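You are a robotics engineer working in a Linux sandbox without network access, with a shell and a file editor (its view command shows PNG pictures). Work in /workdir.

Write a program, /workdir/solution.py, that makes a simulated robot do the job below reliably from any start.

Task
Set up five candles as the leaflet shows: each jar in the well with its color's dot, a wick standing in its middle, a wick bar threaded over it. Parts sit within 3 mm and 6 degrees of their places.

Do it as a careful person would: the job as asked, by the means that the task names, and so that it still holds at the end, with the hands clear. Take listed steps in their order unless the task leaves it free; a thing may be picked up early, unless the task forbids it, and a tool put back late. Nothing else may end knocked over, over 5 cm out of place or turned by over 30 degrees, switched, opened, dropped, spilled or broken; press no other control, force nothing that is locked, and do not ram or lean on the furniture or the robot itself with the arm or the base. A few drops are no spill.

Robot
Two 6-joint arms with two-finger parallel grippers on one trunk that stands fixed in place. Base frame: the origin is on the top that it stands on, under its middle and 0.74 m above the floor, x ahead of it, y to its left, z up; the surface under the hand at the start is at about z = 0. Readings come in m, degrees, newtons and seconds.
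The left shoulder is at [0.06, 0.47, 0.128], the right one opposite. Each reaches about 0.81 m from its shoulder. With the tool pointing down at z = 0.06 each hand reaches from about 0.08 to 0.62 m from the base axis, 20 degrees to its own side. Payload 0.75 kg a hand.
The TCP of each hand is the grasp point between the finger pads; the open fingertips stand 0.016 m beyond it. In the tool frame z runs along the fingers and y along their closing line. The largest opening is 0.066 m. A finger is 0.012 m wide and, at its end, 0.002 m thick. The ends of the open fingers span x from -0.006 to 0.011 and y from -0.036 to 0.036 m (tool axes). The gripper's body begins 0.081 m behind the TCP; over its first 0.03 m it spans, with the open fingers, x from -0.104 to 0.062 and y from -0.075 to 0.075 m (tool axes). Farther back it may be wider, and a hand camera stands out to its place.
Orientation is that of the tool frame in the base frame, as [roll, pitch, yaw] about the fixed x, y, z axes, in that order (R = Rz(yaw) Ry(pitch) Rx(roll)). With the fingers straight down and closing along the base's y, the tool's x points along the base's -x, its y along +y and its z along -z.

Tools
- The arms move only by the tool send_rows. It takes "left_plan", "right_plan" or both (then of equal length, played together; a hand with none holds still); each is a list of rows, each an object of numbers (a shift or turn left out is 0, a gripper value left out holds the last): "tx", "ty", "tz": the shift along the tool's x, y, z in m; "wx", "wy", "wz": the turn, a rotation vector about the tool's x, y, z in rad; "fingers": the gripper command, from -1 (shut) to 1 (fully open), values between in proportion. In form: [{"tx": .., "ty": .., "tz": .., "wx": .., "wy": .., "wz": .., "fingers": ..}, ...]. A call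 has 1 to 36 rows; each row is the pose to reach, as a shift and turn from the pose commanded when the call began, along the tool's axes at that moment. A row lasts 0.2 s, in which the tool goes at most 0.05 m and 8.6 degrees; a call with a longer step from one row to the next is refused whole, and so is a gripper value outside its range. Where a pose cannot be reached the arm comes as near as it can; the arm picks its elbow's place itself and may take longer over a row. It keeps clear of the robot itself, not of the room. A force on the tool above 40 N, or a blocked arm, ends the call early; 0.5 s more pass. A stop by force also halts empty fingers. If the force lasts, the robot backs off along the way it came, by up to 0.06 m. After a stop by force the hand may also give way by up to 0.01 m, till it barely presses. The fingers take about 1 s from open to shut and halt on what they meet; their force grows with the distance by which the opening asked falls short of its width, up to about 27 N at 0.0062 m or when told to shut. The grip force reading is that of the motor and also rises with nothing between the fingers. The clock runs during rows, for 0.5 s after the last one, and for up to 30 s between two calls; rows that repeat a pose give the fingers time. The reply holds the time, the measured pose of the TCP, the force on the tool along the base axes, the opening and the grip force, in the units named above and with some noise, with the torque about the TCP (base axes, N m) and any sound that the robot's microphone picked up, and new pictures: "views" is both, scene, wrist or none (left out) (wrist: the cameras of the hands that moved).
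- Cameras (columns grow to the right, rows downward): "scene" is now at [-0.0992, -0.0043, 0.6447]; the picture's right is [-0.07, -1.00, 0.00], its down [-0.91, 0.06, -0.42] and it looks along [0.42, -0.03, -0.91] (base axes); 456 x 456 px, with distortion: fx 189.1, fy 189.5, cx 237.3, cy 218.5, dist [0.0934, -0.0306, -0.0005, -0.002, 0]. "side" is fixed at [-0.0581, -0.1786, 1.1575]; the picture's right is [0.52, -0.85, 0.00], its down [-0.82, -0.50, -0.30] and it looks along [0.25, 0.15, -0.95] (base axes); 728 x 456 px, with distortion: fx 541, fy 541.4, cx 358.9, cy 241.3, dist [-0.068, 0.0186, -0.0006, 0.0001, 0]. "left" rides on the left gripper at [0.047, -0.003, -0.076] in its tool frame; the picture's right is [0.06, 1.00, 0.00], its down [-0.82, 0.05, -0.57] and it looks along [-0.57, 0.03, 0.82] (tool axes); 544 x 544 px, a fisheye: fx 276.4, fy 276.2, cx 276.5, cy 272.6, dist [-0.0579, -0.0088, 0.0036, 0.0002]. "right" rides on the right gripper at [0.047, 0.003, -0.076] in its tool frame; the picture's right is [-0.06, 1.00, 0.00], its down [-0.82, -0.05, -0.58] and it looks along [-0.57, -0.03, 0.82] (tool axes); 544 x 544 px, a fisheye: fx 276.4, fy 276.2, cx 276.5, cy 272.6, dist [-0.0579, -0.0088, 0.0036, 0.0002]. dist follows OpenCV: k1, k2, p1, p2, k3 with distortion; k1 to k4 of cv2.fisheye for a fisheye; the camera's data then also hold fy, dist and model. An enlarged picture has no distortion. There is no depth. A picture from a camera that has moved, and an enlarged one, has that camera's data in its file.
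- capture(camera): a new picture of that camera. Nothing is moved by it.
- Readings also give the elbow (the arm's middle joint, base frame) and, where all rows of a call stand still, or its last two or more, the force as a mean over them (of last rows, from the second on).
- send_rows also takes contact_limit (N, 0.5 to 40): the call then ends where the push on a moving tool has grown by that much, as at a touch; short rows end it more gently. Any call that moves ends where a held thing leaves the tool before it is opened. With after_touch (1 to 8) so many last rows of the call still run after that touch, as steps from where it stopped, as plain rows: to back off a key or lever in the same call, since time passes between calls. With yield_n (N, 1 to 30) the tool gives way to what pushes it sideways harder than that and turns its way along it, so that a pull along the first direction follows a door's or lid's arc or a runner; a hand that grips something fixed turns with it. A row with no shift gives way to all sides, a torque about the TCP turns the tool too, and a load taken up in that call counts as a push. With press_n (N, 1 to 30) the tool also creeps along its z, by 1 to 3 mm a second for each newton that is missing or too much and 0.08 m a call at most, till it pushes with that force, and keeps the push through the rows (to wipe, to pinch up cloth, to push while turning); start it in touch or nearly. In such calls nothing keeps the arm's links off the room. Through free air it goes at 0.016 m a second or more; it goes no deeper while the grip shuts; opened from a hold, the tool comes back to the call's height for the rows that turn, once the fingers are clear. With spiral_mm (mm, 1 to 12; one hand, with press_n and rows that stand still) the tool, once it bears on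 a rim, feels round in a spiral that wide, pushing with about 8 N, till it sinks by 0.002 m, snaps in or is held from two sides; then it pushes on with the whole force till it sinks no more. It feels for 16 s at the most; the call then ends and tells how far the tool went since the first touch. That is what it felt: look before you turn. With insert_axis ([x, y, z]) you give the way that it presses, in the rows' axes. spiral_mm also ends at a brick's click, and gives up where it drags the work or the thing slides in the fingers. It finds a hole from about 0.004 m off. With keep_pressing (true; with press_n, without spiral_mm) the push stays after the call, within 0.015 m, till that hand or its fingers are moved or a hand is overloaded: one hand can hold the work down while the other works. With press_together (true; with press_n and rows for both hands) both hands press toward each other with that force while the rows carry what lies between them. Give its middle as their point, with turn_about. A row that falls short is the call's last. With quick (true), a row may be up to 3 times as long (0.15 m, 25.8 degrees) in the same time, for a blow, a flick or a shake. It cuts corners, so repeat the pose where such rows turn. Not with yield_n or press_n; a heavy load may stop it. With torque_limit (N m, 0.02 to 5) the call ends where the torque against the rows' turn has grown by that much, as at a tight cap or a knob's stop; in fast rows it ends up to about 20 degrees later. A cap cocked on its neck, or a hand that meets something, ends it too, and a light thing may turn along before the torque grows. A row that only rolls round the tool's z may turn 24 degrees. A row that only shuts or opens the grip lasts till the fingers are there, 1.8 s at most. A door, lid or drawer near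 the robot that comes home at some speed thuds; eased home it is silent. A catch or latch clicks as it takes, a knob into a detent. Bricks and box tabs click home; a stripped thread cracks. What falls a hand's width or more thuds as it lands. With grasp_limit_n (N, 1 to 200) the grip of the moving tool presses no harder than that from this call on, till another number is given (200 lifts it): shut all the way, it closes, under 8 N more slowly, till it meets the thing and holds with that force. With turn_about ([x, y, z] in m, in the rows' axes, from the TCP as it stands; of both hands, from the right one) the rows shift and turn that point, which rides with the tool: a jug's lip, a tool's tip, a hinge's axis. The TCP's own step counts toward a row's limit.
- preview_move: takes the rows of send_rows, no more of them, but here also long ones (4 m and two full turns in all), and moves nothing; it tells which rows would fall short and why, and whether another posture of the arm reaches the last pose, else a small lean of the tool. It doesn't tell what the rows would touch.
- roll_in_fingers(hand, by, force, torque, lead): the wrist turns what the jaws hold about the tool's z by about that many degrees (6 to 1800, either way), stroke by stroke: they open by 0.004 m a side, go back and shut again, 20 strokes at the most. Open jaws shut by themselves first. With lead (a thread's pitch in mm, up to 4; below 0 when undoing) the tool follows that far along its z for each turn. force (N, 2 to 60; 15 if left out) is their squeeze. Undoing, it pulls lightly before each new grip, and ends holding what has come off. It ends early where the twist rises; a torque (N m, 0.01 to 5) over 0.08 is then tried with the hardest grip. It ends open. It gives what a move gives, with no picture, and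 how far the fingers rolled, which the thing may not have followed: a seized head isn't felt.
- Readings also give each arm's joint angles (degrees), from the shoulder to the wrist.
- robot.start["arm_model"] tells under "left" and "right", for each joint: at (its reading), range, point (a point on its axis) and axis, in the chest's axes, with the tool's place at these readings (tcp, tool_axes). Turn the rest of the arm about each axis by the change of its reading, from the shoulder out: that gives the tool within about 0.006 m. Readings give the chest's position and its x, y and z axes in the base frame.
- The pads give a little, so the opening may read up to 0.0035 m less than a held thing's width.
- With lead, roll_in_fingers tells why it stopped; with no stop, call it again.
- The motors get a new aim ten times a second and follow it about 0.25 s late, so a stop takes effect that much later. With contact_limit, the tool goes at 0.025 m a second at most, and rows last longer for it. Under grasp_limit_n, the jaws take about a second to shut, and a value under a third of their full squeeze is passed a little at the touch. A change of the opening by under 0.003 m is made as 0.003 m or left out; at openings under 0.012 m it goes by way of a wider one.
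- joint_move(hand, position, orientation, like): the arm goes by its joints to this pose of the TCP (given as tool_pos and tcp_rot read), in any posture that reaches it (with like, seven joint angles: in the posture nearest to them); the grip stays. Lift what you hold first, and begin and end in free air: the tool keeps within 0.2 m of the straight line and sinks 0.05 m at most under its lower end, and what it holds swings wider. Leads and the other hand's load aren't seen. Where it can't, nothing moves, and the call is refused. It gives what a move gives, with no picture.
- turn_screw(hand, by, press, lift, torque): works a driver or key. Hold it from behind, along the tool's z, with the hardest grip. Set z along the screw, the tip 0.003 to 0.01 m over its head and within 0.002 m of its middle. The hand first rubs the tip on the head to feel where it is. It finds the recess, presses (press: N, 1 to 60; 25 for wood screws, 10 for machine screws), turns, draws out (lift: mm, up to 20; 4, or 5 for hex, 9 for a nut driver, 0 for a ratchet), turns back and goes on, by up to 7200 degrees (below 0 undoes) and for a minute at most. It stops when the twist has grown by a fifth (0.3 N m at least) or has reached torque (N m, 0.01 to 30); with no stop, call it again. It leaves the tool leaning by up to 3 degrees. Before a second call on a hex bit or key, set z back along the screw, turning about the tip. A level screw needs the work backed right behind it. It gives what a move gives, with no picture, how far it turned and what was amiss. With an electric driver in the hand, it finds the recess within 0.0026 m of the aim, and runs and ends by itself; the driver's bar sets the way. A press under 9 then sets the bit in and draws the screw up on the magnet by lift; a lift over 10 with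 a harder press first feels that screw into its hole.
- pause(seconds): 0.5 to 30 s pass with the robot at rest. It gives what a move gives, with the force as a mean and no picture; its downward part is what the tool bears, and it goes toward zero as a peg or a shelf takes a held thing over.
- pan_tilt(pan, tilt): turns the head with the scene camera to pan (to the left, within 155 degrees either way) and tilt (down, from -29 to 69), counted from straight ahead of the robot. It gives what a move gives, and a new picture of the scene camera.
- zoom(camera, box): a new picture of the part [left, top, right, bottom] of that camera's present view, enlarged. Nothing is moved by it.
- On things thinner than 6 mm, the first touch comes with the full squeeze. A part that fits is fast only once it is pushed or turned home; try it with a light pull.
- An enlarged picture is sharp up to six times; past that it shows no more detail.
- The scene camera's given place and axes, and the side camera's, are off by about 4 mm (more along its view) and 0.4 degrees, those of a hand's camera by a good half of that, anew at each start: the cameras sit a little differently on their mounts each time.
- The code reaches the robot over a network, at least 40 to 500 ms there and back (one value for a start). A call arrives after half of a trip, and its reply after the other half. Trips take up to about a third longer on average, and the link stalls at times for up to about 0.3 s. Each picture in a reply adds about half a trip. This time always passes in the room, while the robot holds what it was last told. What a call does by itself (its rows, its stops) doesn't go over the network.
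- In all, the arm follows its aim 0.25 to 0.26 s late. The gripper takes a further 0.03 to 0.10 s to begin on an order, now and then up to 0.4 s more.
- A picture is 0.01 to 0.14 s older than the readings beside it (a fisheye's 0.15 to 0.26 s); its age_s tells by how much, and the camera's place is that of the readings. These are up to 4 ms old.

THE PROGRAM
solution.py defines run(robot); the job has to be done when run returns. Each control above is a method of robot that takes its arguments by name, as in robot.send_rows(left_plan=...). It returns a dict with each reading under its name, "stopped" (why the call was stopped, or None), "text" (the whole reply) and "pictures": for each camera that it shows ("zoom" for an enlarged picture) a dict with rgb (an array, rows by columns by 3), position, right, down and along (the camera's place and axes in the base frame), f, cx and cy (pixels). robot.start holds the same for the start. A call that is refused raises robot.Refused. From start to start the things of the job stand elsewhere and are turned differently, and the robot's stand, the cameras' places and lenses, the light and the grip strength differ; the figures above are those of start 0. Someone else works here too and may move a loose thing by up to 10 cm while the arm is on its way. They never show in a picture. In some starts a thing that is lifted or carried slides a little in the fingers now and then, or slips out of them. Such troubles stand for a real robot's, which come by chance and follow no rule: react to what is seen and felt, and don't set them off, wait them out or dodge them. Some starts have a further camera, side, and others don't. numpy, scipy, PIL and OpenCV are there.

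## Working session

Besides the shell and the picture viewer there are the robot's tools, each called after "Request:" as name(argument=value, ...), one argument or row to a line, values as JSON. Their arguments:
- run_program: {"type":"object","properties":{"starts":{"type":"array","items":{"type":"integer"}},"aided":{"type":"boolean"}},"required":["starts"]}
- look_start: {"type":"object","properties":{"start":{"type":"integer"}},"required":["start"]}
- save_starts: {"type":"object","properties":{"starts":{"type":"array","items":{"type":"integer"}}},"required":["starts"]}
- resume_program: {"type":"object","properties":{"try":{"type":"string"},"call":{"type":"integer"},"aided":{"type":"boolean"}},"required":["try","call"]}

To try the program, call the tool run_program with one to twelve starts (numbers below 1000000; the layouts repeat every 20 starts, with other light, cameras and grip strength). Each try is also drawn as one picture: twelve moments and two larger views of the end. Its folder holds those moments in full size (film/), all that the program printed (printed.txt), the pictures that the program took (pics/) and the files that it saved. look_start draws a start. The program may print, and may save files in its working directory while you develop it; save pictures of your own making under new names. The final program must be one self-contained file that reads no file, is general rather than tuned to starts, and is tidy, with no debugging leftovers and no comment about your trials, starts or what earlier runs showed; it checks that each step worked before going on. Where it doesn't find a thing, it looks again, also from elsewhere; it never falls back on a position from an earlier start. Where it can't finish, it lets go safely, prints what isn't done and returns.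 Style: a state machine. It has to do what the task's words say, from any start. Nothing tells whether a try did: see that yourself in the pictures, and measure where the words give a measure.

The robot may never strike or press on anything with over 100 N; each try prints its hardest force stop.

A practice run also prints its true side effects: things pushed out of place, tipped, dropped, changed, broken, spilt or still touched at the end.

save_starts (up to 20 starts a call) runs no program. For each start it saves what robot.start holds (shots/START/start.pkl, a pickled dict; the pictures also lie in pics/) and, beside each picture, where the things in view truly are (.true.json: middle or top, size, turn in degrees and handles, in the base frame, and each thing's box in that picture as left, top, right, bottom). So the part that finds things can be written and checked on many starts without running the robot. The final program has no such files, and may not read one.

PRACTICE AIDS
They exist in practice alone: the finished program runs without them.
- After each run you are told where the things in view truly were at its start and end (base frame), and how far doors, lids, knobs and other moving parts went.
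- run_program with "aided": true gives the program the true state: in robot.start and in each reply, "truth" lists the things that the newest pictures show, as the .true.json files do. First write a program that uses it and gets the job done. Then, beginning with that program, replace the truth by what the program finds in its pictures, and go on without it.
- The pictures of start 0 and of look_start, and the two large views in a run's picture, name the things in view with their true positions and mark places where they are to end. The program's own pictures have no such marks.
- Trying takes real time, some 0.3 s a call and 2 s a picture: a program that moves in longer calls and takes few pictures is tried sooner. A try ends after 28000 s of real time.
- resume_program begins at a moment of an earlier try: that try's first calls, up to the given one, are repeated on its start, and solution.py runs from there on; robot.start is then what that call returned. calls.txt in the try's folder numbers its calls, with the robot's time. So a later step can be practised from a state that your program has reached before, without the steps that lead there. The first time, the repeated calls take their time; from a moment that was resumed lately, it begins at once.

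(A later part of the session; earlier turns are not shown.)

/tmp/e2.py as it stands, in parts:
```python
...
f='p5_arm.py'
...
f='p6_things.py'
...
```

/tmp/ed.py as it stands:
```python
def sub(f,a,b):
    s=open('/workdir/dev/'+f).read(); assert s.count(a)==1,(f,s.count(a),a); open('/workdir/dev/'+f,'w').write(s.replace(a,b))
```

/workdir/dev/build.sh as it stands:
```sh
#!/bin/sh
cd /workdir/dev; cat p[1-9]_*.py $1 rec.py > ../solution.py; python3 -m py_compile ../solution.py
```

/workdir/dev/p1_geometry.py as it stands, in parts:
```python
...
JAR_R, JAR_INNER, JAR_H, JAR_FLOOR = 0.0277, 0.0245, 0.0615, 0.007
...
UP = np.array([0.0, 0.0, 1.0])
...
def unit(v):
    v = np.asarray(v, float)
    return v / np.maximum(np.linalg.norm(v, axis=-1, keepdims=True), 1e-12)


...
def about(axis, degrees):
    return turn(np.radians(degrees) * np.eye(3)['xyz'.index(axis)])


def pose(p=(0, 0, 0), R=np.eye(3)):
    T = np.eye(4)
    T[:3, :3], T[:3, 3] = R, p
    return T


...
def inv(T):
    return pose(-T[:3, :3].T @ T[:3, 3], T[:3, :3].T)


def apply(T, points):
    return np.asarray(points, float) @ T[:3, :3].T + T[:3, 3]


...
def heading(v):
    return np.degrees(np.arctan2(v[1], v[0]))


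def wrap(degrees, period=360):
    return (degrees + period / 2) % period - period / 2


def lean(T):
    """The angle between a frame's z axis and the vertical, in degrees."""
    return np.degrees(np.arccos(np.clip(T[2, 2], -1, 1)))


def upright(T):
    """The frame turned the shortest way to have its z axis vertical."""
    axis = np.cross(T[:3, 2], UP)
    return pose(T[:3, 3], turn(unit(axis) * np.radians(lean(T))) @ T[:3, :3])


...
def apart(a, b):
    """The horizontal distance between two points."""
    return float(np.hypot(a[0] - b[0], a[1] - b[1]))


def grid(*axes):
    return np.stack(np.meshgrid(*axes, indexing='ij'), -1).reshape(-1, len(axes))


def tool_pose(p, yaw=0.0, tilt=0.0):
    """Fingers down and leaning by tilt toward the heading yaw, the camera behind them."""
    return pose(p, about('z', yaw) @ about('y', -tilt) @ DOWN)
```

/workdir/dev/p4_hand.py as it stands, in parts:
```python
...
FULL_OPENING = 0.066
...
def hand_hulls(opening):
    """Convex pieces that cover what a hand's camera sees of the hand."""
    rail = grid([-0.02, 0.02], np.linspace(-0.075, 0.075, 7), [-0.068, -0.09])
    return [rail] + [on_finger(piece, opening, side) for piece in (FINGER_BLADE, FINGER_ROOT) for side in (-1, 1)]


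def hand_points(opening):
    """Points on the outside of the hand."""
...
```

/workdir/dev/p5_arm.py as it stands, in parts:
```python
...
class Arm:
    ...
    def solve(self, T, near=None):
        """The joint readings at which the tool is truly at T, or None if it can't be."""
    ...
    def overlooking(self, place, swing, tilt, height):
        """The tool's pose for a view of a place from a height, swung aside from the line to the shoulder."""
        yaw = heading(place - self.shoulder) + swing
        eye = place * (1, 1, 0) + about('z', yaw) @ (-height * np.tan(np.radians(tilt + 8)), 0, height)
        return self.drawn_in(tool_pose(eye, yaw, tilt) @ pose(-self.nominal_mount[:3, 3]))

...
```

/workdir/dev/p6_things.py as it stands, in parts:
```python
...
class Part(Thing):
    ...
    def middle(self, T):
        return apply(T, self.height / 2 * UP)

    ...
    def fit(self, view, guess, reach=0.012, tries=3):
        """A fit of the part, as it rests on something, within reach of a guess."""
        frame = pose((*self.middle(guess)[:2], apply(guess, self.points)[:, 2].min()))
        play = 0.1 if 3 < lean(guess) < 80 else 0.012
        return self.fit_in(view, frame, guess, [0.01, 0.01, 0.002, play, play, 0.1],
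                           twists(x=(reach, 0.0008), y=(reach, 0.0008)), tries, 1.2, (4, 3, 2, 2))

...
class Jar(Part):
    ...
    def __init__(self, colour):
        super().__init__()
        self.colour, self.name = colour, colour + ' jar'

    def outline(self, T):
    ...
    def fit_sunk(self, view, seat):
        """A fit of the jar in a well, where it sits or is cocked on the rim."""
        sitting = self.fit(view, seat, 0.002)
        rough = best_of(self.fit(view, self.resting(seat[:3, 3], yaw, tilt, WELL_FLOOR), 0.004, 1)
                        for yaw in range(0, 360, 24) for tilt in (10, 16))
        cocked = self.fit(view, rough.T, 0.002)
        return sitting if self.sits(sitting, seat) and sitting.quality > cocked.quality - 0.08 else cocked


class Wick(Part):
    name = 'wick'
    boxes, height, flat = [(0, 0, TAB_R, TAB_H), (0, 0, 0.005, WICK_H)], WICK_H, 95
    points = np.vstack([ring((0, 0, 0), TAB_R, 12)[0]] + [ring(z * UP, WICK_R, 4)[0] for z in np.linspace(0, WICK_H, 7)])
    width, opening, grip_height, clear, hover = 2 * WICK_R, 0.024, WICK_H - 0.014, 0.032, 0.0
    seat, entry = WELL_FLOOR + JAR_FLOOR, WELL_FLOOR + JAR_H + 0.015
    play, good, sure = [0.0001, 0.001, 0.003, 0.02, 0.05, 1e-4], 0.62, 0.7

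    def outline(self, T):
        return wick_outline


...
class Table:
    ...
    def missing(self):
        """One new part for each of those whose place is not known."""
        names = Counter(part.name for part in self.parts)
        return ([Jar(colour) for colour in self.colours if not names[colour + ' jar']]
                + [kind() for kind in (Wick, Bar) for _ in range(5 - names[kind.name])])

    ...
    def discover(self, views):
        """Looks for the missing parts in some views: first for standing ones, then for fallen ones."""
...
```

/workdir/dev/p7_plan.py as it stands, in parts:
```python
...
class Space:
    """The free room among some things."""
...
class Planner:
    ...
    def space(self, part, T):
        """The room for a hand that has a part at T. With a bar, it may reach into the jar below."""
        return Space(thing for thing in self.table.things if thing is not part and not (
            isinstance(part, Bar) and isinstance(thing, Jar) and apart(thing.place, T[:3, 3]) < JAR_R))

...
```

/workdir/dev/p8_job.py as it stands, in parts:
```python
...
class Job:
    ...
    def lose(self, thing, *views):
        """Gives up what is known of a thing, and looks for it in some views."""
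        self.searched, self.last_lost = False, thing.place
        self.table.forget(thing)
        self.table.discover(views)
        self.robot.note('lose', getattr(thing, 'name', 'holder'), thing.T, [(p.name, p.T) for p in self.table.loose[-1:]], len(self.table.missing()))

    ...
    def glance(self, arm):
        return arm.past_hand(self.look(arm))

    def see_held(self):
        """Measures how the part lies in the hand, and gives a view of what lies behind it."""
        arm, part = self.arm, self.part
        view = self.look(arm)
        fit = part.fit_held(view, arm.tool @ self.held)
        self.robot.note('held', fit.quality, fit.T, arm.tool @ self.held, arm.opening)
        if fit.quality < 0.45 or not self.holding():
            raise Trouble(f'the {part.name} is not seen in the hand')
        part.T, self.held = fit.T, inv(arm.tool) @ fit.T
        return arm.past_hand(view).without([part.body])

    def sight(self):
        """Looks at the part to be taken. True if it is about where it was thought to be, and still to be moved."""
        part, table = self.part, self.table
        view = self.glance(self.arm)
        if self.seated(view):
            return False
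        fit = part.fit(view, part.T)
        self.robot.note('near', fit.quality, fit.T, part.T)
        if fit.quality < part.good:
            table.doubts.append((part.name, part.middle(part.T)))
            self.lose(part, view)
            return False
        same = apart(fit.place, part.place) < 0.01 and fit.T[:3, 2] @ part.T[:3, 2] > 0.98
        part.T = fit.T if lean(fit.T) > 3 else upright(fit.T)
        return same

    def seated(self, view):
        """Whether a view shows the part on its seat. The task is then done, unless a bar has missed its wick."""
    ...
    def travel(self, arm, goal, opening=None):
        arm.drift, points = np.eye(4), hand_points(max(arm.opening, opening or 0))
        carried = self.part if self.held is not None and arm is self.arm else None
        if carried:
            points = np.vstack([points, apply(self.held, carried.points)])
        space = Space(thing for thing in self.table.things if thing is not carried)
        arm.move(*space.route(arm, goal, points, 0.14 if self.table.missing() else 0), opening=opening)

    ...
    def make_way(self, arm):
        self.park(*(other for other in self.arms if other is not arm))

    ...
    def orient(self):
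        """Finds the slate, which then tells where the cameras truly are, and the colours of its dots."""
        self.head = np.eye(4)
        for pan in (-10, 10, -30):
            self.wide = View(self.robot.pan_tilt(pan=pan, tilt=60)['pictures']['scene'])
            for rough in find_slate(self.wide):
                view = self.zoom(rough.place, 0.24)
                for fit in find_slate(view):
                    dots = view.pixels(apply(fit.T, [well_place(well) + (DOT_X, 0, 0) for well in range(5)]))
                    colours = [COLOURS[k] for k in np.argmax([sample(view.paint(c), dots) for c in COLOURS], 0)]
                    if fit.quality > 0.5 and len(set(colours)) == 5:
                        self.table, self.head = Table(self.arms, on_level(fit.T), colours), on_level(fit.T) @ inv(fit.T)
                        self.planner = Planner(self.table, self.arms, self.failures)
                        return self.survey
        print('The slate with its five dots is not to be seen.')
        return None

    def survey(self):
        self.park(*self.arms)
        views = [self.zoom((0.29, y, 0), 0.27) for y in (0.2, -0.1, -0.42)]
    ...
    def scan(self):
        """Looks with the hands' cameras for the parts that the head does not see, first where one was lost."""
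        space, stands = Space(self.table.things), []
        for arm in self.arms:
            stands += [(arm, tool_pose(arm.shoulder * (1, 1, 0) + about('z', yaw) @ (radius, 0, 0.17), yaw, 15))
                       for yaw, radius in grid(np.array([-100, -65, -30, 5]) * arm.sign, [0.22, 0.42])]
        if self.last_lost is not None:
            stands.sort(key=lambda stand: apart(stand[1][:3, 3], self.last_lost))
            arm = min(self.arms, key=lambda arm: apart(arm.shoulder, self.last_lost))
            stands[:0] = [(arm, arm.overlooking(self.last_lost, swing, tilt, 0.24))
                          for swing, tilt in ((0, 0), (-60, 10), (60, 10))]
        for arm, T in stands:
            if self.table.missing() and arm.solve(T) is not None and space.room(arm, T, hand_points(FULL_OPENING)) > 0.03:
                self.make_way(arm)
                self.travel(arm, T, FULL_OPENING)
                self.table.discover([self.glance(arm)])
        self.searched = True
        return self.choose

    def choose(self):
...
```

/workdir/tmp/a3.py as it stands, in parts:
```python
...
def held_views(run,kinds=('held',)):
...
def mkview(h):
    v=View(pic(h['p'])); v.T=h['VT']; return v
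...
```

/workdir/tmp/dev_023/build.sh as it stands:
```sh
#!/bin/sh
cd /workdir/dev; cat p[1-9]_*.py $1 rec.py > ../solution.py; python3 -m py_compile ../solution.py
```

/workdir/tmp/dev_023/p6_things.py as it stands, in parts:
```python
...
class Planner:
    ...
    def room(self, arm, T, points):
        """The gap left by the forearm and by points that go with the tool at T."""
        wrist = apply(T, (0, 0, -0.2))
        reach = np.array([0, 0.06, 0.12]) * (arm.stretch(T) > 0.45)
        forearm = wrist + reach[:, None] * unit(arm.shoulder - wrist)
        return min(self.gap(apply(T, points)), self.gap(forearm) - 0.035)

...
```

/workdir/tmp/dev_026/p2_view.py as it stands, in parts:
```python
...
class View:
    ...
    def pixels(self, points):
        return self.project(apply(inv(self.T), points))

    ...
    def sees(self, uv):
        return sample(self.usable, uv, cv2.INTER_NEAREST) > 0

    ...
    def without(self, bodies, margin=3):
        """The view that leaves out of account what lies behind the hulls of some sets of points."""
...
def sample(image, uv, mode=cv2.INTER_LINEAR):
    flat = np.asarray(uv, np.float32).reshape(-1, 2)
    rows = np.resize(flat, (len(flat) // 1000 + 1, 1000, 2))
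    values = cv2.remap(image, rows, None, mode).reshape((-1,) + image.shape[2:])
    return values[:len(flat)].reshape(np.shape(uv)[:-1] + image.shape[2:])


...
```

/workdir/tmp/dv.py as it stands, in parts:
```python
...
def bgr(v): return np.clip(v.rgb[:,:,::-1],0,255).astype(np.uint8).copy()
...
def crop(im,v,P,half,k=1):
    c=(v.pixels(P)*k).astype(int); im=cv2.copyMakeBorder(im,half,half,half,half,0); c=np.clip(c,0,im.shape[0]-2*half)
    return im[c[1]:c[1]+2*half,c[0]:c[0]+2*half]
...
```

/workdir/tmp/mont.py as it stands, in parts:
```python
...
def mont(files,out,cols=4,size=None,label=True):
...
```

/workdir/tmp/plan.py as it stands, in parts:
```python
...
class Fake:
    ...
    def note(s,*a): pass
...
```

```bash
cd /workdir; cat dev/x_lay.py dev/rec.py tmp/b14.py tmp/a3.py tmp/show.py tmp/res.py; ls runs/030_start46 runs/030_start46/pics | head -40; cat runs/030_start46/printed.txt | head
```

```text
class Lay(Job):
    todo, laid = None, None

    def choose(self):
        table, planner = self.table, self.planner
        if self.todo is None:
            self.todo = [part for part in table.loose if isinstance(part, Jar)]
        if self.laid:
            jar, self.laid = self.laid, None
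            mid = jar.middle(jar.T)
            for end in (1, -1):
                for back, height in ((0.09, 0.16), (0.06, 0.12)):
                    eye = mid * (1, 1, 0) + end * back * jar.T[:3, 2] + height * UP
                    T = tool_pose(eye, heading(self.move_yaw), 0) @ pose(-self.arm.nominal_mount[:3, 3])
                    T = raised(T, 0.05)
                    try:
                        self.travel(self.arm, T)
                        self.look(self.arm)
                        self.robot.note('lying', jar.name, jar.T, end)
                    except Trouble as t:
                        print('view', t)
        while self.todo:
            jar = self.todo.pop()
            jar.tilts = (55, 45, 70)
            best = Move()
            for spot in planner.spots(jar, jar.place):
                for arm in self.arms:
                    for turn_ in (0, 40, -40):
                        goal = jar.resting(spot[:3, 3], heading(arm.shoulder - spot[:3, 3]) + turn_, 90)
                        if planner.space(jar, goal).gap(apply(goal, jar.points)) > 0.03:
                            best = cheapest([best, planner.direct(jar, jar.T, goal, best.cost)])
            if best.arm:
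                self.move, self.arm, self.part, self.task, self.laid = best, best.arm, jar, (Bar, 0), jar
                self.move_yaw = -best.goal[:3, 2]
                return self.approach
        self.park(*self.arms)
        for y in (0.2, -0.1, -0.42):
            self.zoom((0.29, y, 0), 0.27)
        return None


def run(robot):
    Lay(robot).run()


import pickle as _pickle, traceback as _tb
class Recorder:
    def __init__(self, robot):
        self._robot, self._log, self.start, self.Refused = robot, [], robot.start, robot.Refused
        self._log.append(('start', {}, dict(robot.start)))
    def __getattr__(self, name):
        def call(**k):
            try: r = getattr(self._robot, name)(**k)
            except self.Refused as e:
                self._log.append((name, k, str(e))); raise
            self._log.append((name, k, {**r, 'pictures': {c: {a: b for a, b in p.items() if a != 'rgb'} for c, p in (r.get('pictures') or {}).items()}}))
            return r
        return call
    def note(self, *a): self._log.append(('note', {}, a))
_inner = run
def run(robot):
    r = Recorder(robot)
    try: _inner(r)
    except Exception: print(_tb.format_exc()[-900:])
    finally: _pickle.dump(r._log, open('log.pkl', 'wb'))
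from a3 import *
def lying_views():
    out=[]
    for name,lo,hi in (('028_start48',215,236),('023_start25',215,330)):
        log=read_log(name); T=None
        for h in held_views(name,('view',)):
            t=[t for t in h['truth'] or [] if t['name'].startswith('purple c') and t['tilt']>60]
            if t: T=t[0]
            if lo<=h['call']<=hi and (t or T and name=='028_start48'):
                v=mkview(h)
                if h['mount'] is not None and h['state']!='lift': v=v.without([apply(v.T@inv(h['mount']),hull) for hull in hand_hulls(h['opening'])])
                if v.sees(v.pixels(np.array([T['centre']])))[0]: out.append((name,h['call'],v,T))
    return out
if __name__=='__main__':
    ims=[]
    for name,c,v,t in lying_views():
        P=np.array(t['centre']); px=np.linalg.norm(v.pixels(P+v.T[:3,0]*0.06)-v.pixels(P)); k=160/px
        im=cv2.resize(bgr(v),None,fx=k,fy=k,interpolation=cv2.INTER_CUBIC); im=crop(im,v,P,160,k).copy(); cv2.putText(im,f'{name[-2:]} {c}',(5,20),0,.6,(0,0,0),2); ims.append(im); print(name,c,t['centre'],t['yaw'],v.T[:3,3])
    mont(ims[:12],'a.png',4,320)
from show import *
def held_views(run,kinds=('held',)):
    log=read_log(run); c=0; out=[]; tr=None
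    for n,k,r in log[1:]:
        if n=='note':
            if r[0]=='state': name=r[2]; side=r[3]; st=r[1]
            if r[0]=='view': VT,mount,op=r[1:4]
            if r[0] in kinds: out.append(dict(call=c,name=name,side=side,state=st,p=p,VT=VT,mount=mount,opening=op,note=r,truth=tr))
            continue
        c+=1
        if isinstance(r,dict) and r['pictures']: p=list(r['pictures'].values())[0]; tr=r.get('truth')
    return out
def mkview(h):
    v=View(pic(h['p'])); v.T=h['VT']; return v
if __name__=='__main__':
    ims=[]
    for h in held_views(sys.argv[1]):
        if h['call'] in map(int,sys.argv[2:]):
            v=mkview(h); o={'wick':wick_outline,'bar':bar_outline}.get(h['name'],jar_outline)
            im=draw(v.tinted() if o is jar_outline else v,h['note'][2],o,im=cv2.resize(bgr(v),None,fx=2,fy=2,interpolation=cv2.INTER_CUBIC),k=2)
            ims.append(im[150:790,230:870])
    mont(ims,'a.png',2,640)
from dv import *
def fm(a,k=1,d=1): return '['+' '.join(f'{x*k:.{d}f}' for x in np.ravel(a))+']'
def tw(x): return fm(x[:3],1000)+fm(np.degrees(x[3:]))
def ps(T): return fm(T[:3,3],1000)+f' lean{lean(T):.1f} yaw{heading(T[:3,0]):.0f}'
def lines(run):
    log=read_log(run); out=[]; c=0; f=''
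    for i,(n,k,r) in enumerate(log[1:],1):
        if n!='note':
            c+=1
            if isinstance(r,dict):
                for p in r['pictures'].values(): f=(p['file'] or '').split('/')[-1][:3]
                if r.get('stopped'): out.append((c,'STOP',r['stopped']))
            else: out.append((c,'REFUSED',r))
            continue
        t=r[0]
        if t=='state': s=str(r[1:])
        elif t=='settle': s=f'{r[1]} {tw(r[2])}'
        elif t=='slate': s=f'p{f} q{r[2]:.2f} n{r[3]} {tw(r[4])}'
        elif t in('near','held'): s=f'p{f} q{r[1]:.2f} {tw(way(r[3],r[2]))} lean{lean(r[2]):.1f}'+(f' open{r[4]*1000:.1f}' if len(r)>4 else '')
        elif t=='find': s=f'p{f} '+' '.join(f'q{q:.2f} {tw(way(r[2],T))}' for q,T in r[1])
        elif t=='align': s=tw(r[1])
        elif t=='down': s=f'{r[1]*1000:.1f} {tw(r[2])} lag{fm(np.degrees(r[3]),1,2)}'
        elif t=='check': s=f'p{f} q{r[1]:.2f} {tw(r[2])}'
        elif t=='plan': s=f'{r[1]} {r[2]} cost{r[3]:.1f} tilt{180-lean(r[4]):.0f} at{fm(r[4][:3,3],1000,0)} goal{fm(r[5][:3,3],1000,0)}'
        elif t=='lose': s=f'p{f} {r[1]} {ps(r[2])} -> '+' '.join(n+ps(T) for n,T in r[3])+f' missing{r[4]}'
        elif t=='gripped': s=f'{r[1]*1000:.1f}'
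        elif t in('view','survey','sent'): continue
        else: s=f'p{f} '+' '.join(ps(x) if getattr(x,'shape',0)==(4,4) else tw(x) if getattr(x,'shape',0)==(6,) else fm(x,1000) if isinstance(x,np.ndarray) else f'{x:.4g}' if isinstance(x,(float,np.floating)) else str(x) for x in r[1:])
        out.append((c,t,s))
    return out
if __name__=='__main__':
    a=sys.argv; lo,hi=(int(a[2]),int(a[3])) if len(a)>3 else (0,1e9); only=a[4].split(',') if len(a)>4 else None
    for c,t,s in lines(a[1]):
        if lo<=c<=hi and (only is None or t in only or t.isupper()): print(c,t,s)
"""Judges the end of aided runs by the last true places, and sums up the troubles."""
from show import *
for run in sorted(sum([glob.glob(f'/workdir/runs/{a}*') for a in sys.argv[1:]],[])):
    name=run.split('/')[-1]; L=lines(name); st=[(c,eval(s)) for c,t,s in L if t=='state']
    n=Counter(s[0] for c,s in st)
    ev=[f'{c}:{s.split("[")[0][5:].strip()}' for c,t,s in L if t=='lose']
    print(name,f"calls{L[-1][0]} jar{n['insert_jar']} wick{n['insert_wick']} thread{n['thread_bar']} seat{n['seat_bar']} put{n['put_down']} surv{n['survey']} rev{n['review']} lost",ev)
runs/030_start46:
calls.txt
film
film.png
log.pkl
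pics
printed.txt
solution.py

runs/030_start46/pics:
000_left.json
000_left.png
000_right.json
000_right.png
000_scene.json
000_scene.png
000_side.json
000_side.png
001_left.json
001_left.png
002_right.json
002_right.png
011_scene.json
011_scene.png
012_zoom.json
012_zoom.png
013_zoom.json
013_zoom.png
014_zoom.json
014_zoom.png
015_zoom.json
015_zoom.png
018_right.json
018_right.png
020_right.json
020_right.png
023_right.json
023_right.png
026_right.json
026_right.png
Not done, counted from the left: jar 1, jar 2, jar 3, jar 4, jar 5, wick 1, wick 2, wick 3, wick 4, wick 5, bar 1, bar 2, bar 3, bar 4, bar 5
```

```bash
cd /workdir; sh dev/build.sh; cat tmp/dv.py tmp/util.py; cat > tmp/c1.py <<'E'
from a3 import *
def laid_views():
    out=[]
    for name in ('030_start46','030_start49'):
        for h in held_views(name,('lying',)):
            v=mkview(h)
            v=v.without([apply(v.T@inv(h['mount']),hull) for hull in hand_hulls(h['opening'])])
            out.append((name,h['call'],v,h['note'][1],h['note'][2],h['note'][3],h['truth']))
    return out
if __name__=='__main__':
    ims=[]
    for name,c,v,n,T,end,tr in laid_views():
        P=apply(T,JAR_H/2*UP); px=np.linalg.norm(v.pixels(P+v.T[:3,0]*0.06)-v.pixels(P)); k=110/px
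        im=cv2.resize(bgr(v),None,fx=k,fy=k,interpolation=cv2.INTER_CUBIC); im=crop(im,v,P,110,k).copy(); cv2.putText(im,f'{name[-2:]} {c} {end}',(5,20),0,.6,(0,0,0),2); ims.append(im)
    print(len(ims))
    mont(ims[:36],'a.png',6,220)
E
cd tmp; python3 c1.py
```

```text
import sys,json,glob,pickle,time
src=''.join(open(f).read() for f in sorted(glob.glob('/workdir/dev/p[1-9]_*.py')))
exec(compile(src,'prog','exec'))
from mont import mont
from truth import truth
np.set_printoptions(precision=2,suppress=True,linewidth=200)
def load(f):
    f=f[:-4] if f.endswith('.png') else f
    p=json.load(open(f+'.json')); p['rgb']=cv2.imread(f+'.png')[:,:,::-1].copy(); return p
def bgr(v): return np.clip(v.rgb[:,:,::-1],0,255).astype(np.uint8).copy()
def draw(v,T,outline,im=None,k=1,col=None):
    if im is None: im=cv2.resize(bgr(v),None,fx=k,fy=k,interpolation=cv2.INTER_CUBIC)
    uv,n,_=linearise(v,T,outline); off,w,seen=nearest_edges(v,uv,n,2)
    for p,o,ww,s in zip(uv,off,w,seen):
        if np.abs(p).max()<3000: cv2.circle(im,tuple(int(((a+.5)*k-.5)*8) for a in p),7,col or ((255,0,255) if not s else (0,255,255) if ww>0 and abs(o)<1 else (0,0,255)),-1,shift=3)
    return im
def crop(im,v,P,half,k=1):
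    c=(v.pixels(P)*k).astype(int); im=cv2.copyMakeBorder(im,half,half,half,half,0); c=np.clip(c,0,im.shape[0]-2*half)
    return im[c[1]:c[1]+2*half,c[0]:c[0]+2*half]
def read_log(run):
    run=sorted(glob.glob(f'/workdir/runs/{run}*'),key=len)[0]
    log=pickle.load(open(run+'/log.pkl','rb')); files=[f for f in sorted(glob.glob(run+'/pics/*.png'),key=lambda f:int(f.split('/')[-1].split('_')[0])) if '/000_' not in f]
    for n,k,r in log[1:]:
        if isinstance(r,dict):
            for c,p in r['pictures'].items():
                f=files.pop(0) if files else None; p['file']=f
                assert f is None or f.endswith(c+'.png'),(f,c)
    return log
def pic(p): return p if 'rgb' in p else {**p,'rgb':cv2.imread(p['file'])[:,:,::-1].copy()}
class Start:
    def __init__(s,log): s.start=log[0][2]
    def capture(s,camera): return s.start
import json,cv2,numpy as np,sys,pickle
sys.path.insert(0,'/workdir/dev'); sys.path.insert(0,'/workdir/tmp')
from base import *
from mont import mont
def load(f):
    f=f[:-4] if f.endswith('.png') else f
    p=json.load(open(f+'.json'))
    for k in('position','right','down','along','dist'):
        if k in p: p[k]=np.array(p[k])
    p['rgb']=cv2.imread(f+'.png')[:,:,::-1].copy(); return p
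def rect(p,c,z,half,res):
    n=int(2*half/res); u=(np.arange(n)-n/2+.5)*res
    X,Y=np.meshgrid(c[0]-u,c[1]-u,indexing='ij')
    q=project(p,np.c_[X.ravel(),Y.ravel(),np.full(X.size,z)]).astype(np.float32).reshape(n,n,2)
    return cv2.remap(p['rgb'],q[...,0],q[...,1],cv2.INTER_CUBIC)
def plane(p,uv,z):
    uv=np.atleast_2d(uv); d=((uv[:,:1]-p['cx'])/p['f'])*p['right']+((uv[:,1:]-p['cy'])/p['f'])*p['down']+p['along']
    return p['position']+d*((z-p['position'][2])/d[:,2])[:,None]
36
```

View /workdir/tmp/a.png

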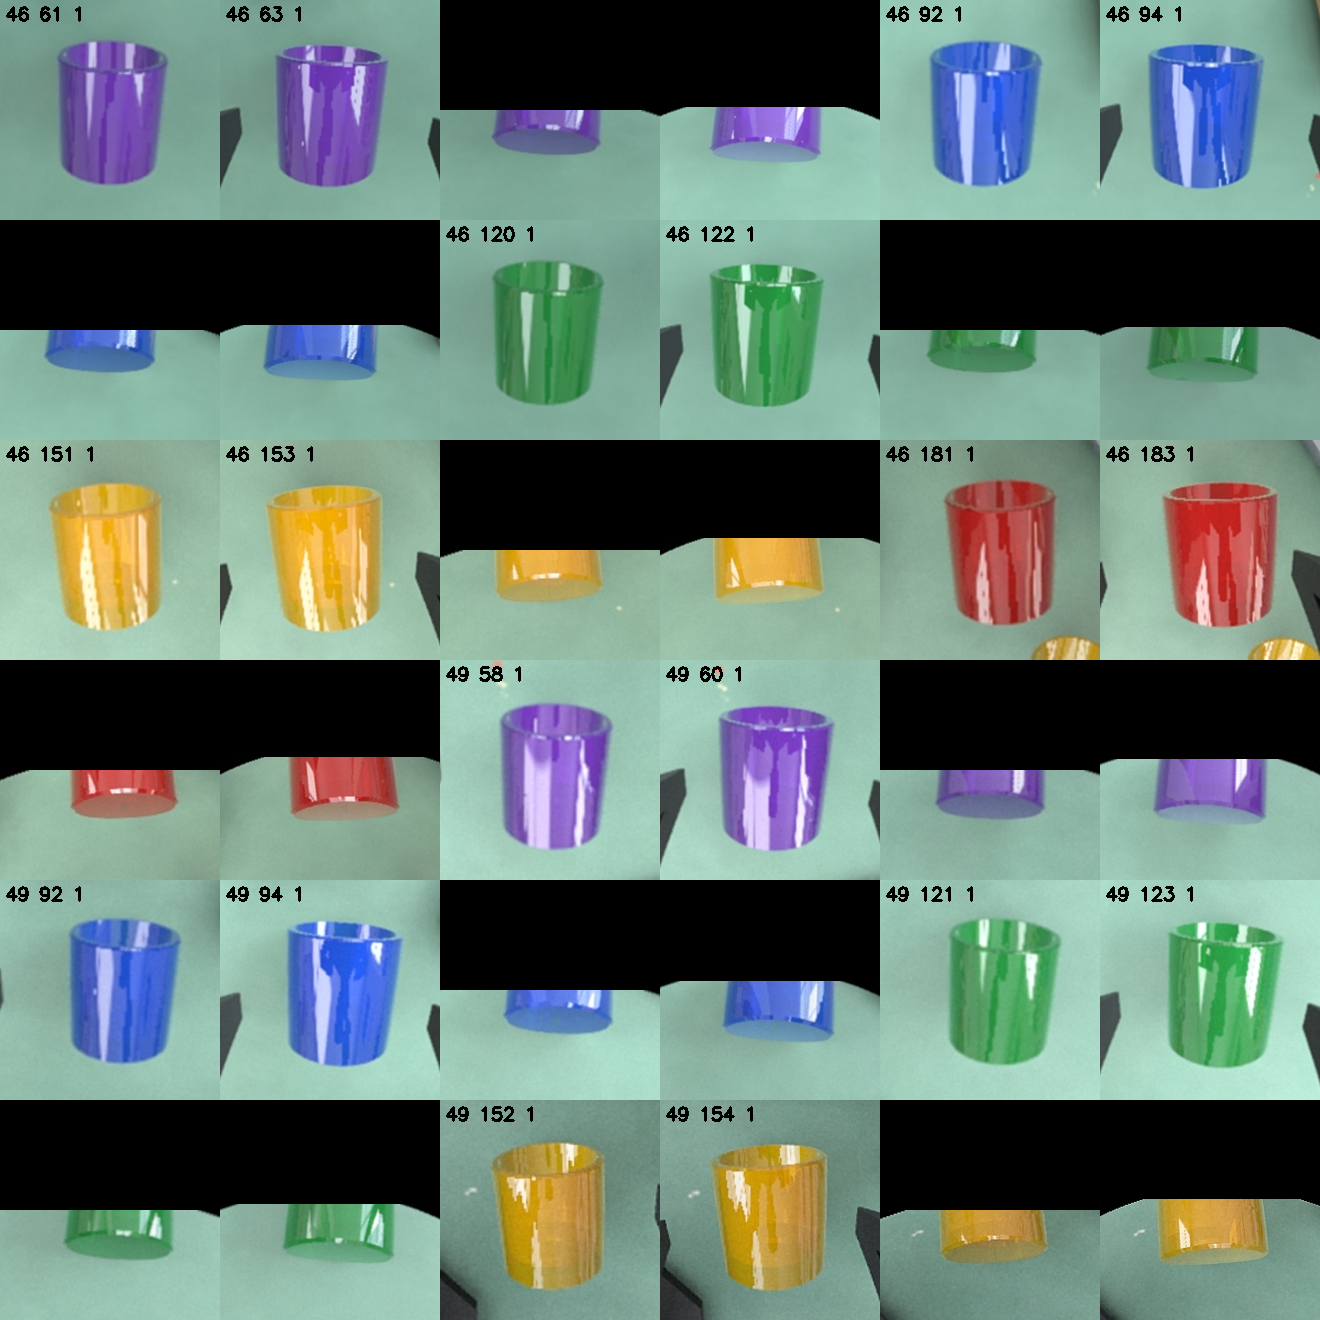

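```bash
cd /workdir/tmp; cat > c2.py <<'E'
from c1 import *
for name,c,v,n,T,end,tr in laid_views():
    jar=Jar(n.split()[0]); f=jar.fit(v,T,0.012)
    flip=pose(JAR_H*UP,about('x',180))
    g=jar.fit(v,T@flip,0.012)
    T1=f.T if end==1 or f.quality>.5 else T
    e=inv(T1)@v.T[:,3]; z=JAR_H if e[2]>JAR_H/2 else 0
    ang=np.degrees(np.arcsin(abs(e[2]-z)/np.linalg.norm(e[:3]-z*UP)))
    P=grid(*[np.linspace(-0.018,0.018,25)]*2,[z]); P=P[np.hypot(*P.T[:2])<0.018]
    uv=v.pixels(apply(T1,P)); s=v.sees(uv)
    G=np.linalg.norm(np.dstack([cv2.Sobel(v.smooth,-1,1,0),cv2.Sobel(v.smooth,-1,0,1)])/8,axis=-1)
    gs=sample(G,uv)
    print(name[-2:],c,n[:3],end,f'q{f.quality:.2f} flipped{g.quality:.2f} ang{ang:.0f} seen{s.mean():.2f} grad mean{gs.mean():.1f} med{np.median(gs):.1f} p80 {np.percentile(gs,80):.1f} noise{np.median(G):.1f}')
E
python3 c2.py
```

```text
46 61 pur 1 q0.80 flipped0.83 ang16 seen1.00 grad mean15.2 med9.9 p80 31.5 noise1.0
46 63 pur 1 q0.76 flipped0.80 ang10 seen1.00 grad mean12.4 med6.9 p80 22.2 noise0.9
46 65 pur -1 q0.85 flipped0.79 ang19 seen1.00 grad mean1.6 med1.5 p80 1.9 noise0.8
46 67 pur -1 q0.90 flipped0.74 ang14 seen1.00 grad mean2.1 med2.1 p80 2.3 noise0.8
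46 92 blu 1 q0.84 flipped0.93 ang17 seen1.00 grad mean11.8 med8.0 p80 16.3 noise1.0
46 94 blu 1 q0.88 flipped0.92 ang10 seen1.00 grad mean8.4 med4.5 p80 13.5 noise0.9
46 96 blu -1 q0.92 flipped0.76 ang20 seen1.00 grad mean1.8 med1.8 p80 2.2 noise0.8
46 98 blu -1 q0.86 flipped0.72 ang14 seen1.00 grad mean2.0 med2.0 p80 2.2 noise0.8
46 120 gre 1 q0.71 flipped0.83 ang17 seen1.00 grad mean11.3 med5.9 p80 17.9 noise1.0
46 122 gre 1 q0.75 flipped0.82 ang10 seen1.00 grad mean15.7 med7.8 p80 31.9 noise1.0
46 124 gre -1 q0.92 flipped0.76 ang20 seen1.00 grad mean1.7 med1.6 p80 2.2 noise0.8
46 126 gre -1 q0.85 flipped0.72 ang14 seen1.00 grad mean1.9 med1.9 p80 2.2 noise0.7
46 151 yel 1 q0.84 flipped0.85 ang17 seen1.00 grad mean8.0 med5.3 p80 12.8 noise1.5
46 153 yel 1 q0.75 flipped0.78 ang10 seen1.00 grad mean7.0 med5.2 p80 12.0 noise1.4
46 155 yel -1 q0.86 flipped0.75 ang18 seen1.00 grad mean2.3 med2.1 p80 3.1 noise1.3
46 157 yel -1 q0.89 flipped0.75 ang12 seen1.00 grad mean2.3 med2.2 p80 2.8 noise1.2
46 181 red 1 q0.80 flipped0.85 ang17 seen1.00 grad mean7.8 med5.4 p80 13.1 noise1.5
46 183 red 1 q0.74 flipped0.82 ang9 seen1.00 grad mean6.6 med5.3 p80 10.4 noise1.5
46 185 red -1 q0.87 flipped0.68 ang19 seen1.00 grad mean2.3 med2.1 p80 2.9 noise1.4
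46 187 red -1 q0.87 flipped0.70 ang13 seen1.00 grad mean2.4 med2.4 p80 2.9 noise1.4
49 58 pur 1 q0.80 flipped0.88 ang19 seen1.00 grad mean7.7 med5.2 p80 11.1 noise1.4
49 60 pur 1 q0.76 flipped0.82 ang11 seen1.00 grad mean4.7 med3.2 p80 7.5 noise1.4
49 62 pur -1 q0.95 flipped0.77 ang18 seen1.00 grad mean2.0 med1.9 p80 2.5 noise1.5
49 64 pur -1 q0.90 flipped0.66 ang12 seen1.00 grad mean2.2 med2.2 p80 2.8 noise1.5
49 92 blu 1 q0.78 flipped0.83 ang16 seen1.00 grad mean11.8 med8.6 p80 17.5 noise1.6
49 94 blu 1 q0.80 flipped0.87 ang9 seen1.00 grad mean16.2 med10.5 p80 25.1 noise1.6
49 96 blu -1 q0.87 flipped0.72 ang20 seen1.00 grad mean2.4 med2.2 p80 3.3 noise1.4
49 98 blu -1 q0.85 flipped0.66 ang11 seen1.00 grad mean2.4 med2.2 p80 2.9 noise1.4
49 121 gre 1 q0.74 flipped0.84 ang17 seen1.00 grad mean20.0 med12.3 p80 40.3 noise1.6
49 123 gre 1 q0.79 flipped0.84 ang10 seen1.00 grad mean17.7 med7.8 p80 34.8 noise1.5
49 125 gre -1 q0.93 flipped0.77 ang18 seen1.00 grad mean2.0 med1.9 p80 2.5 noise1.4
49 127 gre -1 q0.85 flipped0.74 ang13 seen1.00 grad mean2.4 med2.3 p80 2.9 noise1.4
49 152 yel 1 q0.75 flipped0.76 ang18 seen1.00 grad mean14.8 med8.3 p80 25.8 noise2.1
49 154 yel 1 q0.77 flipped0.82 ang12 seen1.00 grad mean11.4 med7.4 p80 17.1 noise2.1
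49 156 yel -1 q0.93 flipped0.82 ang17 seen1.00 grad mean2.6 med2.4 p80 3.5 noise2.0
49 158 yel -1 q0.92 flipped0.79 ang11 seen1.00 grad mean2.8 med2.7 p80 3.5 noise1.9
```

```bash
cd /tmp; python3 --version; cat ed.py; cat > e1.py <<'E'
from ed import sub
f='/workdir/dev/p6_things.py'
sub(f,"""        self.colour, self.name = colour, colour + ' jar'
""","""        self.colour, self.name, self.examined = colour, colour + ' jar', False
""")
sub(f,"""cocked.quality - 0.08 else cocked
""","""cocked.quality - 0.08 else cocked

    def tell_ends(self, view):
        \"\"\"Tells the plain foot of the lying jar from its glinting mouth. False if the view shows neither.\"\"\"
        eye = apply(inv(self.T), view.T[:3, 3])
        end = JAR_H * (eye[2] > JAR_H / 2)
        disc = view.pixels(apply(self.T, grid(*[np.linspace(-0.013, 0.013, 18)] * 2, [end])))
        if abs(unit(eye - end * UP)[2]) < 0.25 or not view.sees(disc).all():
            return False
        slope = np.linalg.norm(np.dstack(np.gradient(view.smooth, axis=(0, 1))), axis=-1)
        if (sample(slope, disc).mean() > 4.5) != (end > 0):
            self.T = self.T @ pose(JAR_H * UP, about('x', 180))
        return True
""")
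f='/workdir/dev/p8_job.py'
sub(f,"""    def see_held(self):
""","""    def glances(self, stands):
        \"\"\"One view after the other from those of some pairs of an arm and a pose that have room.\"\"\"
        for arm, T in stands:
            if arm.solve(T) is not None and Space(self.table.things).room(arm, T, hand_points(FULL_OPENING)) > 0.03:
                self.make_way(arm)
                self.travel(arm, T, FULL_OPENING)
                yield self.glance(arm)

    def see_held(self):
""")
sub(f,"""        part, table = self.part, self.table
        view = self.glance(self.arm)
        if self.seated(view):
            return False
        fit = part.fit(view, part.T)
        self.robot.note('near', fit.quality, fit.T, part.T)
        if fit.quality < part.good:
            table.doubts.append((part.name, part.middle(part.T)))
            self.lose(part, view)
            return False
        same = apart(fit.place, part.place) < 0.01 and fit.T[:3, 2] @ part.T[:3, 2] > 0.98
        part.T = fit.T if lean(fit.T) > 3 else upright(fit.T)
        return same
""","""        part, thought, view = self.part, self.part.T, self.glance(self.arm)
        return (not self.seated(view) and self.refind(view)
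                and apart(part.place, thought[:3, 3]) < 0.01 and part.T[:3, 2] @ thought[:3, 2] > 0.98)

    def refind(self, view):
        \"\"\"Measures the part's pose anew in a view. If it is not there, it is lost.\"\"\"
        part = self.part
        fit = part.fit(view, part.T)
        self.robot.note('near', fit.quality, fit.T, part.T)
        if fit.quality < part.good:
            self.table.doubts.append((part.name, part.middle(part.T)))
            self.lose(part, view)
            return False
        part.T = fit.T if lean(fit.T) > 3 else upright(fit.T)
        return True
""")
sub(f,"""        space, stands = Space(self.table.things), []
        for arm in self.arms:
            stands += [(arm, tool_pose(arm.shoulder * (1, 1, 0) + about('z', yaw) @ (radius, 0, 0.17), yaw, 15))
                       for yaw, radius in grid(np.array([-100, -65, -30, 5]) * arm.sign, [0.22, 0.42])]
""","""        stands = [(arm, tool_pose(arm.shoulder * (1, 1, 0) + about('z', yaw) @ (radius, 0, 0.17), yaw, 15))
                  for arm in self.arms for yaw, radius in grid(np.array([-100, -65, -30, 5]) * arm.sign, [0.22, 0.42])]
""")
sub(f,"""        for arm, T in stands:
            if self.table.missing() and arm.solve(T) is not None and space.room(arm, T, hand_points(FULL_OPENING)) > 0.03:
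                self.make_way(arm)
                self.travel(arm, T, FULL_OPENING)
                self.table.discover([self.glance(arm)])
        self.searched = True
        return self.choose
""","""        for view in self.glances(stands if self.table.missing() else []):
            self.table.discover([view])
            if not self.table.missing():
                break
        self.searched = True
        return self.choose

    def examine(self):
        \"\"\"Looks at an end of a fallen jar, to learn which way round it lies.\"\"\"
        jar, stands = self.part, []
        middle, jar.examined = jar.middle(jar.T), True
        for arm in sorted(self.arms, key=lambda arm: apart(arm.shoulder, middle)):
            swing = wrap(heading(jar.T[:3, 2]) - heading(middle - arm.shoulder), 180)
            stands += [(arm, arm.overlooking(middle, swing + more, 22, 0.24)) for more in (0, -25, 25, 180)]
        for view in self.glances(stands):
            if not self.refind(view) or jar.tell_ends(view):
                break
        self.robot.note('ends', jar.name, jar.T, jar.T[:3, 2])
        return self.choose
""")
sub(f,"""            return self.survey
        tasks = [""","""            return self.survey
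        for part in table.loose:
            if isinstance(part, Jar) and part.lying and not part.examined:
                self.part = part
                return self.examine
        tasks = [""")
E
python3 e1.py; cd /workdir; sh dev/build.sh; cat tmp/plan2.py | head -40
```

```text
Python 3.13.15
def sub(f,a,b):
    s=open('/workdir/dev/'+f).read(); assert s.count(a)==1,(f,s.count(a),a); open('/workdir/dev/'+f,'w').write(s.replace(a,b))
from plan import *
kind=sys.argv[1]; rng=np.random.default_rng(int(sys.argv[2]))
for n in range(int(sys.argv[3])):
    i=rng.integers(20); j=setup(i); t=j.table
    jars=[p for p in t.loose if isinstance(p,Jar)]; k=rng.integers(5) if kind=='jar' else 5
    for p in jars:
        w=COLOURS.index(p.colour)
        if w<k: t.loose.remove(p); p.T=t.seat(Jar,w); t.placed[Jar,w]=p
    p=next(p for p in jars if p.colour==COLOURS[k]) if kind=='jar' else next(p for p in t.loose if isinstance(p,Wick))
    if kind=='wick':
        for w,o in enumerate([o for o in t.loose if isinstance(o,Wick) and o is not p]): t.loose.remove(o); o.T=t.seat(Wick,w); t.placed[Wick,w]=o
    home=p.place.copy()
    while True:
        c=home+(t.seat(Jar,min(k,4))[:3,3]-home)*rng.random()+rng.normal(0,.05,3); yaw=rng.uniform(-180,180)
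        T=p.resting(c,yaw,p.flat)
        if j.planner.space(p,T).gap(apply(T,p.points))>0.001: break
    p.T=T; t0=time.time(); s=play(j,5,lambda:p not in t.loose)
    print(i,f'({c[0]:.2f},{c[1]:.2f},{yaw:.0f})',s,f'{time.time()-t0:.0f}s',flush=True)Traceback (most recent call last):
  File "/tmp/e1.py", line 3, in <module>
    sub(f,"""        self.colour, self.name = colour, colour + ' jar'
    ~~~^^^^^^^^^^^^^^^^^^^^^^^^^^^^^^^^^^^^^^^^^^^^^^^^^^^^^^^^^^^^^^
    ""","""        self.colour, self.name, self.examined = colour, colour + ' jar', False
    ^^^^^^^^^^^^^^^^^^^^^^^^^^^^^^^^^^^^^^^^^^^^^^^^^^^^^^^^^^^^^^^^^^^^^^^^^^^^^^^^^^^^^
    """)
    ^^^^
  File "/tmp/ed.py", line 2, in sub
    s=open('/workdir/dev/'+f).read(); assert s.count(a)==1,(f,s.count(a),a); open('/workdir/dev/'+f,'w').write(s.replace(a,b))
      ~~~~^^^^^^^^^^^^^^^^^^^
FileNotFoundError: [Errno 2] No such file or directory: '/workdir/dev//workdir/dev/p6_things.py'
```

```bash
cd /tmp; sed -i "s#'/workdir/dev/p#'p#" e1.py; python3 e1.py; cd /workdir; sh dev/build.sh; cat tmp/plan.py; cd tmp; timeout 500 python3 plan2.py jar 1 24
```

```text
"""Offline dry run of the planner on the true layouts."""
from dv import *
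class Fake:
    class Refused(Exception): pass
    def __init__(s,i): s.start=pickle.load(open(f'/workdir/shots/{i}/start.pkl','rb'))
    def note(s,*a): pass
    def capture(s,camera): return s.start
def setup(i):
    j=Job(Fake(i)); T=truth(i)
    sc=View(j.robot.start['pictures']['scene'])
    f=find_slate(sc)[0]; t=j.table=Table(j.arms,on_level(f.T),list(COLOURS)); j.planner=Planner(t,j.arms,j.failures)
    t.vanished(sc); t.bare[:]=True
    ws=sorted([x['centre'] for x in T if 'waxed' in x['name']],key=lambda c:c[1])
    for x in T:
        c=np.array(x['centre'])*(1,1,0)
        if 'jar' in x['name']: p=Jar(x['name'].split()[0]); p.T=pose(c); t.loose.append(p)
        if 'bar' in x['name']: t.loose.append(Bar(pose(c,about('z',x['yaw']))))
        if 'waxed' in x['name']: t.loose.append(Wick(pose(c+(0,0,.006))))
    t.holder=Thing(pose(np.mean(ws,0)*(1,1,0),about('z',heading(np.subtract(ws[-1],ws[0])))),HOLDER_BOXES)
    L=[x for x in T if 'leafl' in x['name']]
    t.leaflets=[Thing(pose(np.array(L[0]['centre'])*(1,1,0),about('z',L[0]['yaw']+90)),LEAFLET_BOXES)] if L else [Thing(x,LEAFLET_BOXES) for x in find_leaflets(sc) if x[1,3]<-.3]
    for a in j.arms:
        a.q=a.aim=a.solve(a.parking)
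        def send(aims,opening=None,a=a):
            a.q=a.aim=aims[-1]; a.rows=getattr(a,'rows',0)+len(aims); a.top=max(a.true(q)[2,3] for q in aims)
            if opening is not None: a.opening=max(opening,j.part.width) 
        a.send=send; a.lag=lambda q:np.zeros((2,6))
    j.watch=lambda:None; j.sight=lambda:True; j.searched=True; j.survey=j.choose
    def see_held(): j.part.T=j.arm.tool@j.held
    j.see_held=see_held
    return j
def play(j,most=40,until=None):
    out=[]
    try:
      for n in range(most):
        j.searched=True; t0=time.time(); st=j.choose()
        if st.__name__=='review': break
        if st.__name__=='choose': out.append('NOWAY'+j.task[0].__name__); continue
        a,p,m=j.arm,j.part,j.move; G=p.T@m.grasp; roll=np.degrees(np.arcsin(G[2,1])); dt=time.time()-t0
        j.approach(); j.take(); j.lift(); st=j.carry(); top=a.top
        if st.__name__=='thread_bar':
            high=raised(j.target,Bar.entry-Bar.seat); T=min((high@pose((0.03,y,0))@inv(j.held) for y in (-.022,.022)),key=a.stretch); a.move(a.drawn_in(T)); j.bring(high,.05)
        j.bring(j.target,.05); j.let_go(); relay=st.__name__=='put_down'
        out.append(f"{p.name[0]}{a.side[0].upper()}{m.tilt}{f'r{roll:.0f}' if abs(roll)>3 else ''}{('_' if p.lying else '*') if relay else ''}/{top*100:.0f}"+(f'({dt:.0f}s)' if dt>5 else ''))
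        if not relay: j.table.loose.remove(p); j.table.placed[j.task]=p
        if until and until(): break
    except Trouble as e:
        import traceback; out.append('FAIL '+str(e)+' '+str([f.name for f in traceback.extract_tb(e.__traceback__)][1:]))
    return ' '.join(out)
if __name__=='__main__':
  for i in map(int,sys.argv[1:]):
    j=setup(i); t0=time.time(); s=play(j)
    print(i,s,f'{time.time()-t0:.0f}s',flush=True)Traceback (most recent call last):
  File "/workdir/tmp/plan2.py", line 17, in <module>
    p.T=T; t0=time.time(); s=play(j,5,lambda:p not in t.loose)
                             ~~~~^^^^^^^^^^^^^^^^^^^^^^^^^^^^^
  File "/workdir/tmp/plan.py", line 39, in play
    a,p,m=j.arm,j.part,j.move; G=p.T@m.grasp; roll=np.degrees(np.arcsin(G[2,1])); dt=time.time()-t0
                                     ^^^^^^^
AttributeError: 'NoneType' object has no attribute 'grasp'
```

```bash
cd /workdir/tmp; sed -i 's/    p.T=T; t0=time.time()/    p.T=T; p.examined=True; t0=time.time()/' plan2.py; (timeout 500 python3 plan2.py jar 1 25 > p1.txt &  timeout 500 python3 plan2.py jar 2 25 > p2.txt; wait); cat p1.txt p2.txt
```

```text
9 (0.12,0.19,90) gL-45r-15*/7 gL10/15 3s
1 (0.31,-0.40,15) yR55*/10 yR0/9 2s
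18 (0.31,-0.52,-86) yR55*/7 yR10/9 2s
6 (0.30,0.38,-10) pL55*/7 pR0/13 2s
12 (0.23,-0.61,-79) yR55*/13 yR0/9 2s
9 (0.11,-0.05,-140) yR-45r15*/7 yR10/9 2s
0 (0.26,-0.38,170) yR55r30*/11 yL0/11 5s
17 (0.13,-0.16,-132) bR-45*/7 bR0/9 2s
18 (0.18,0.23,176) gL55r30*/9 gR20/9 3s
13 (0.42,0.09,1) bL55r-30*/7 bR20/15 2s
0 (0.38,-0.28,180) rR-90r15_/15 rR-45r-15*/7 rR20/9 6s
7 (0.42,-0.07,-76) yR55*/12 yR0/9 3s
6 (0.48,0.19,-163) bL55r30*/9 bR0/9 3s
8 (0.24,-0.45,163) rR-90_/12 rR55*/11 rL0/11 7s
4 (0.31,0.11,-41) bL55r-15*/9 bR10/15 4s
2 (0.46,-0.43,138) rR55r-30*/13 rR10/9 4s
2 (0.21,-0.37,167) yR55r30*/10 yR0/9 2s
15 (0.29,0.19,42) bL-45r-15*/7 bL0*/9 bR0/9 2s
2 (0.42,-0.40,52) rR55r15*/15 rR10/9 3s
19 (0.26,0.28,-159) pL-45*/7 pL0*/9 pR0/15 4s
1 (0.31,0.16,27) bL55*/13 bR0/9 3s
6 (0.31,0.26,-134) pL-45*/7 pL0*/9 pR0/9 3s
14 (0.21,0.18,-1) pL55*/9 pR10/15 4s
3 (0.28,-0.34,14) rR90_/8 rR55*/15 rL10/9 7s
19 (0.37,0.29,35) pL55*/7 pR20/17 3s
16 (0.30,-0.50,82) yR55*/11 yR0/9 2s
19 (0.10,-0.32,-126) rR-90_/6 rR-45r-15*/7 rR10/9 5s
14 (0.19,0.15,65) gL-45r-15*/7 gL30/15 2s
9 (0.28,0.22,-1) pL55*/9 pR10/17 3s
1 (0.33,0.12,120) bL-45r-15*/9 bR30/9 2s
7 (0.34,-0.43,-178) FAIL out of reach ['approach', 'move'] 1s
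17 (0.33,-0.45,-77) rR55*/9 rL0/13 2s
13 (0.19,0.33,145) pL-90_/6 pL-45r15*/9 pR30/15 8s
18 (0.31,0.16,110) pL-45*/7 pL10*/9 pR10/15 4s
17 (0.35,0.13,-179) pL-45r-15*/7 pR20/9 3s
0 (0.44,0.23,51) pL55r15*/9 pR10/17 3s
12 (0.21,-0.37,54) yR55*/7 yR0/9 1s
1 (0.31,0.19,149) pL-45*/7 pL0*/9 pR0/9 2s
4 (0.30,0.12,141) bL-45*/10 bR20/15 4s
17 (0.13,-0.24,-115) yR-90_/6 yR-45r15*/7 yR0/9 4s
18 (0.10,0.02,176) bL-90r-30_/7 bL-45r-15*/7 bL30/17 13s
17 (0.31,0.13,-126) pL-90_/6 pL-45r15*/7 pL0*/9 pR0/9 6s
10 (0.34,-0.31,92) rR55r15*/11 rR0/9 2s
12 (0.30,-0.38,-71) yR-45r15*/7 yR0/9 2s
15 (0.16,-0.04,-142) pR-45r15*/7 pR0/9 3s
8 (0.12,0.21,67) gL-90_/6 gL-45r-15*/7 gL20/15 6s
0 (0.23,-0.39,151) yR55r30*/11 yL0/11 5s
11 (0.25,0.08,-56) bL0*/7 gL55r-30*/7 gR0/9 6s
2 (0.30,-0.37,-161) yR-90_/8 yR-45r15*/7 yR0/9 4s
16 (0.33,0.11,53) gL55r-30*/9 gR0/9 2s
```

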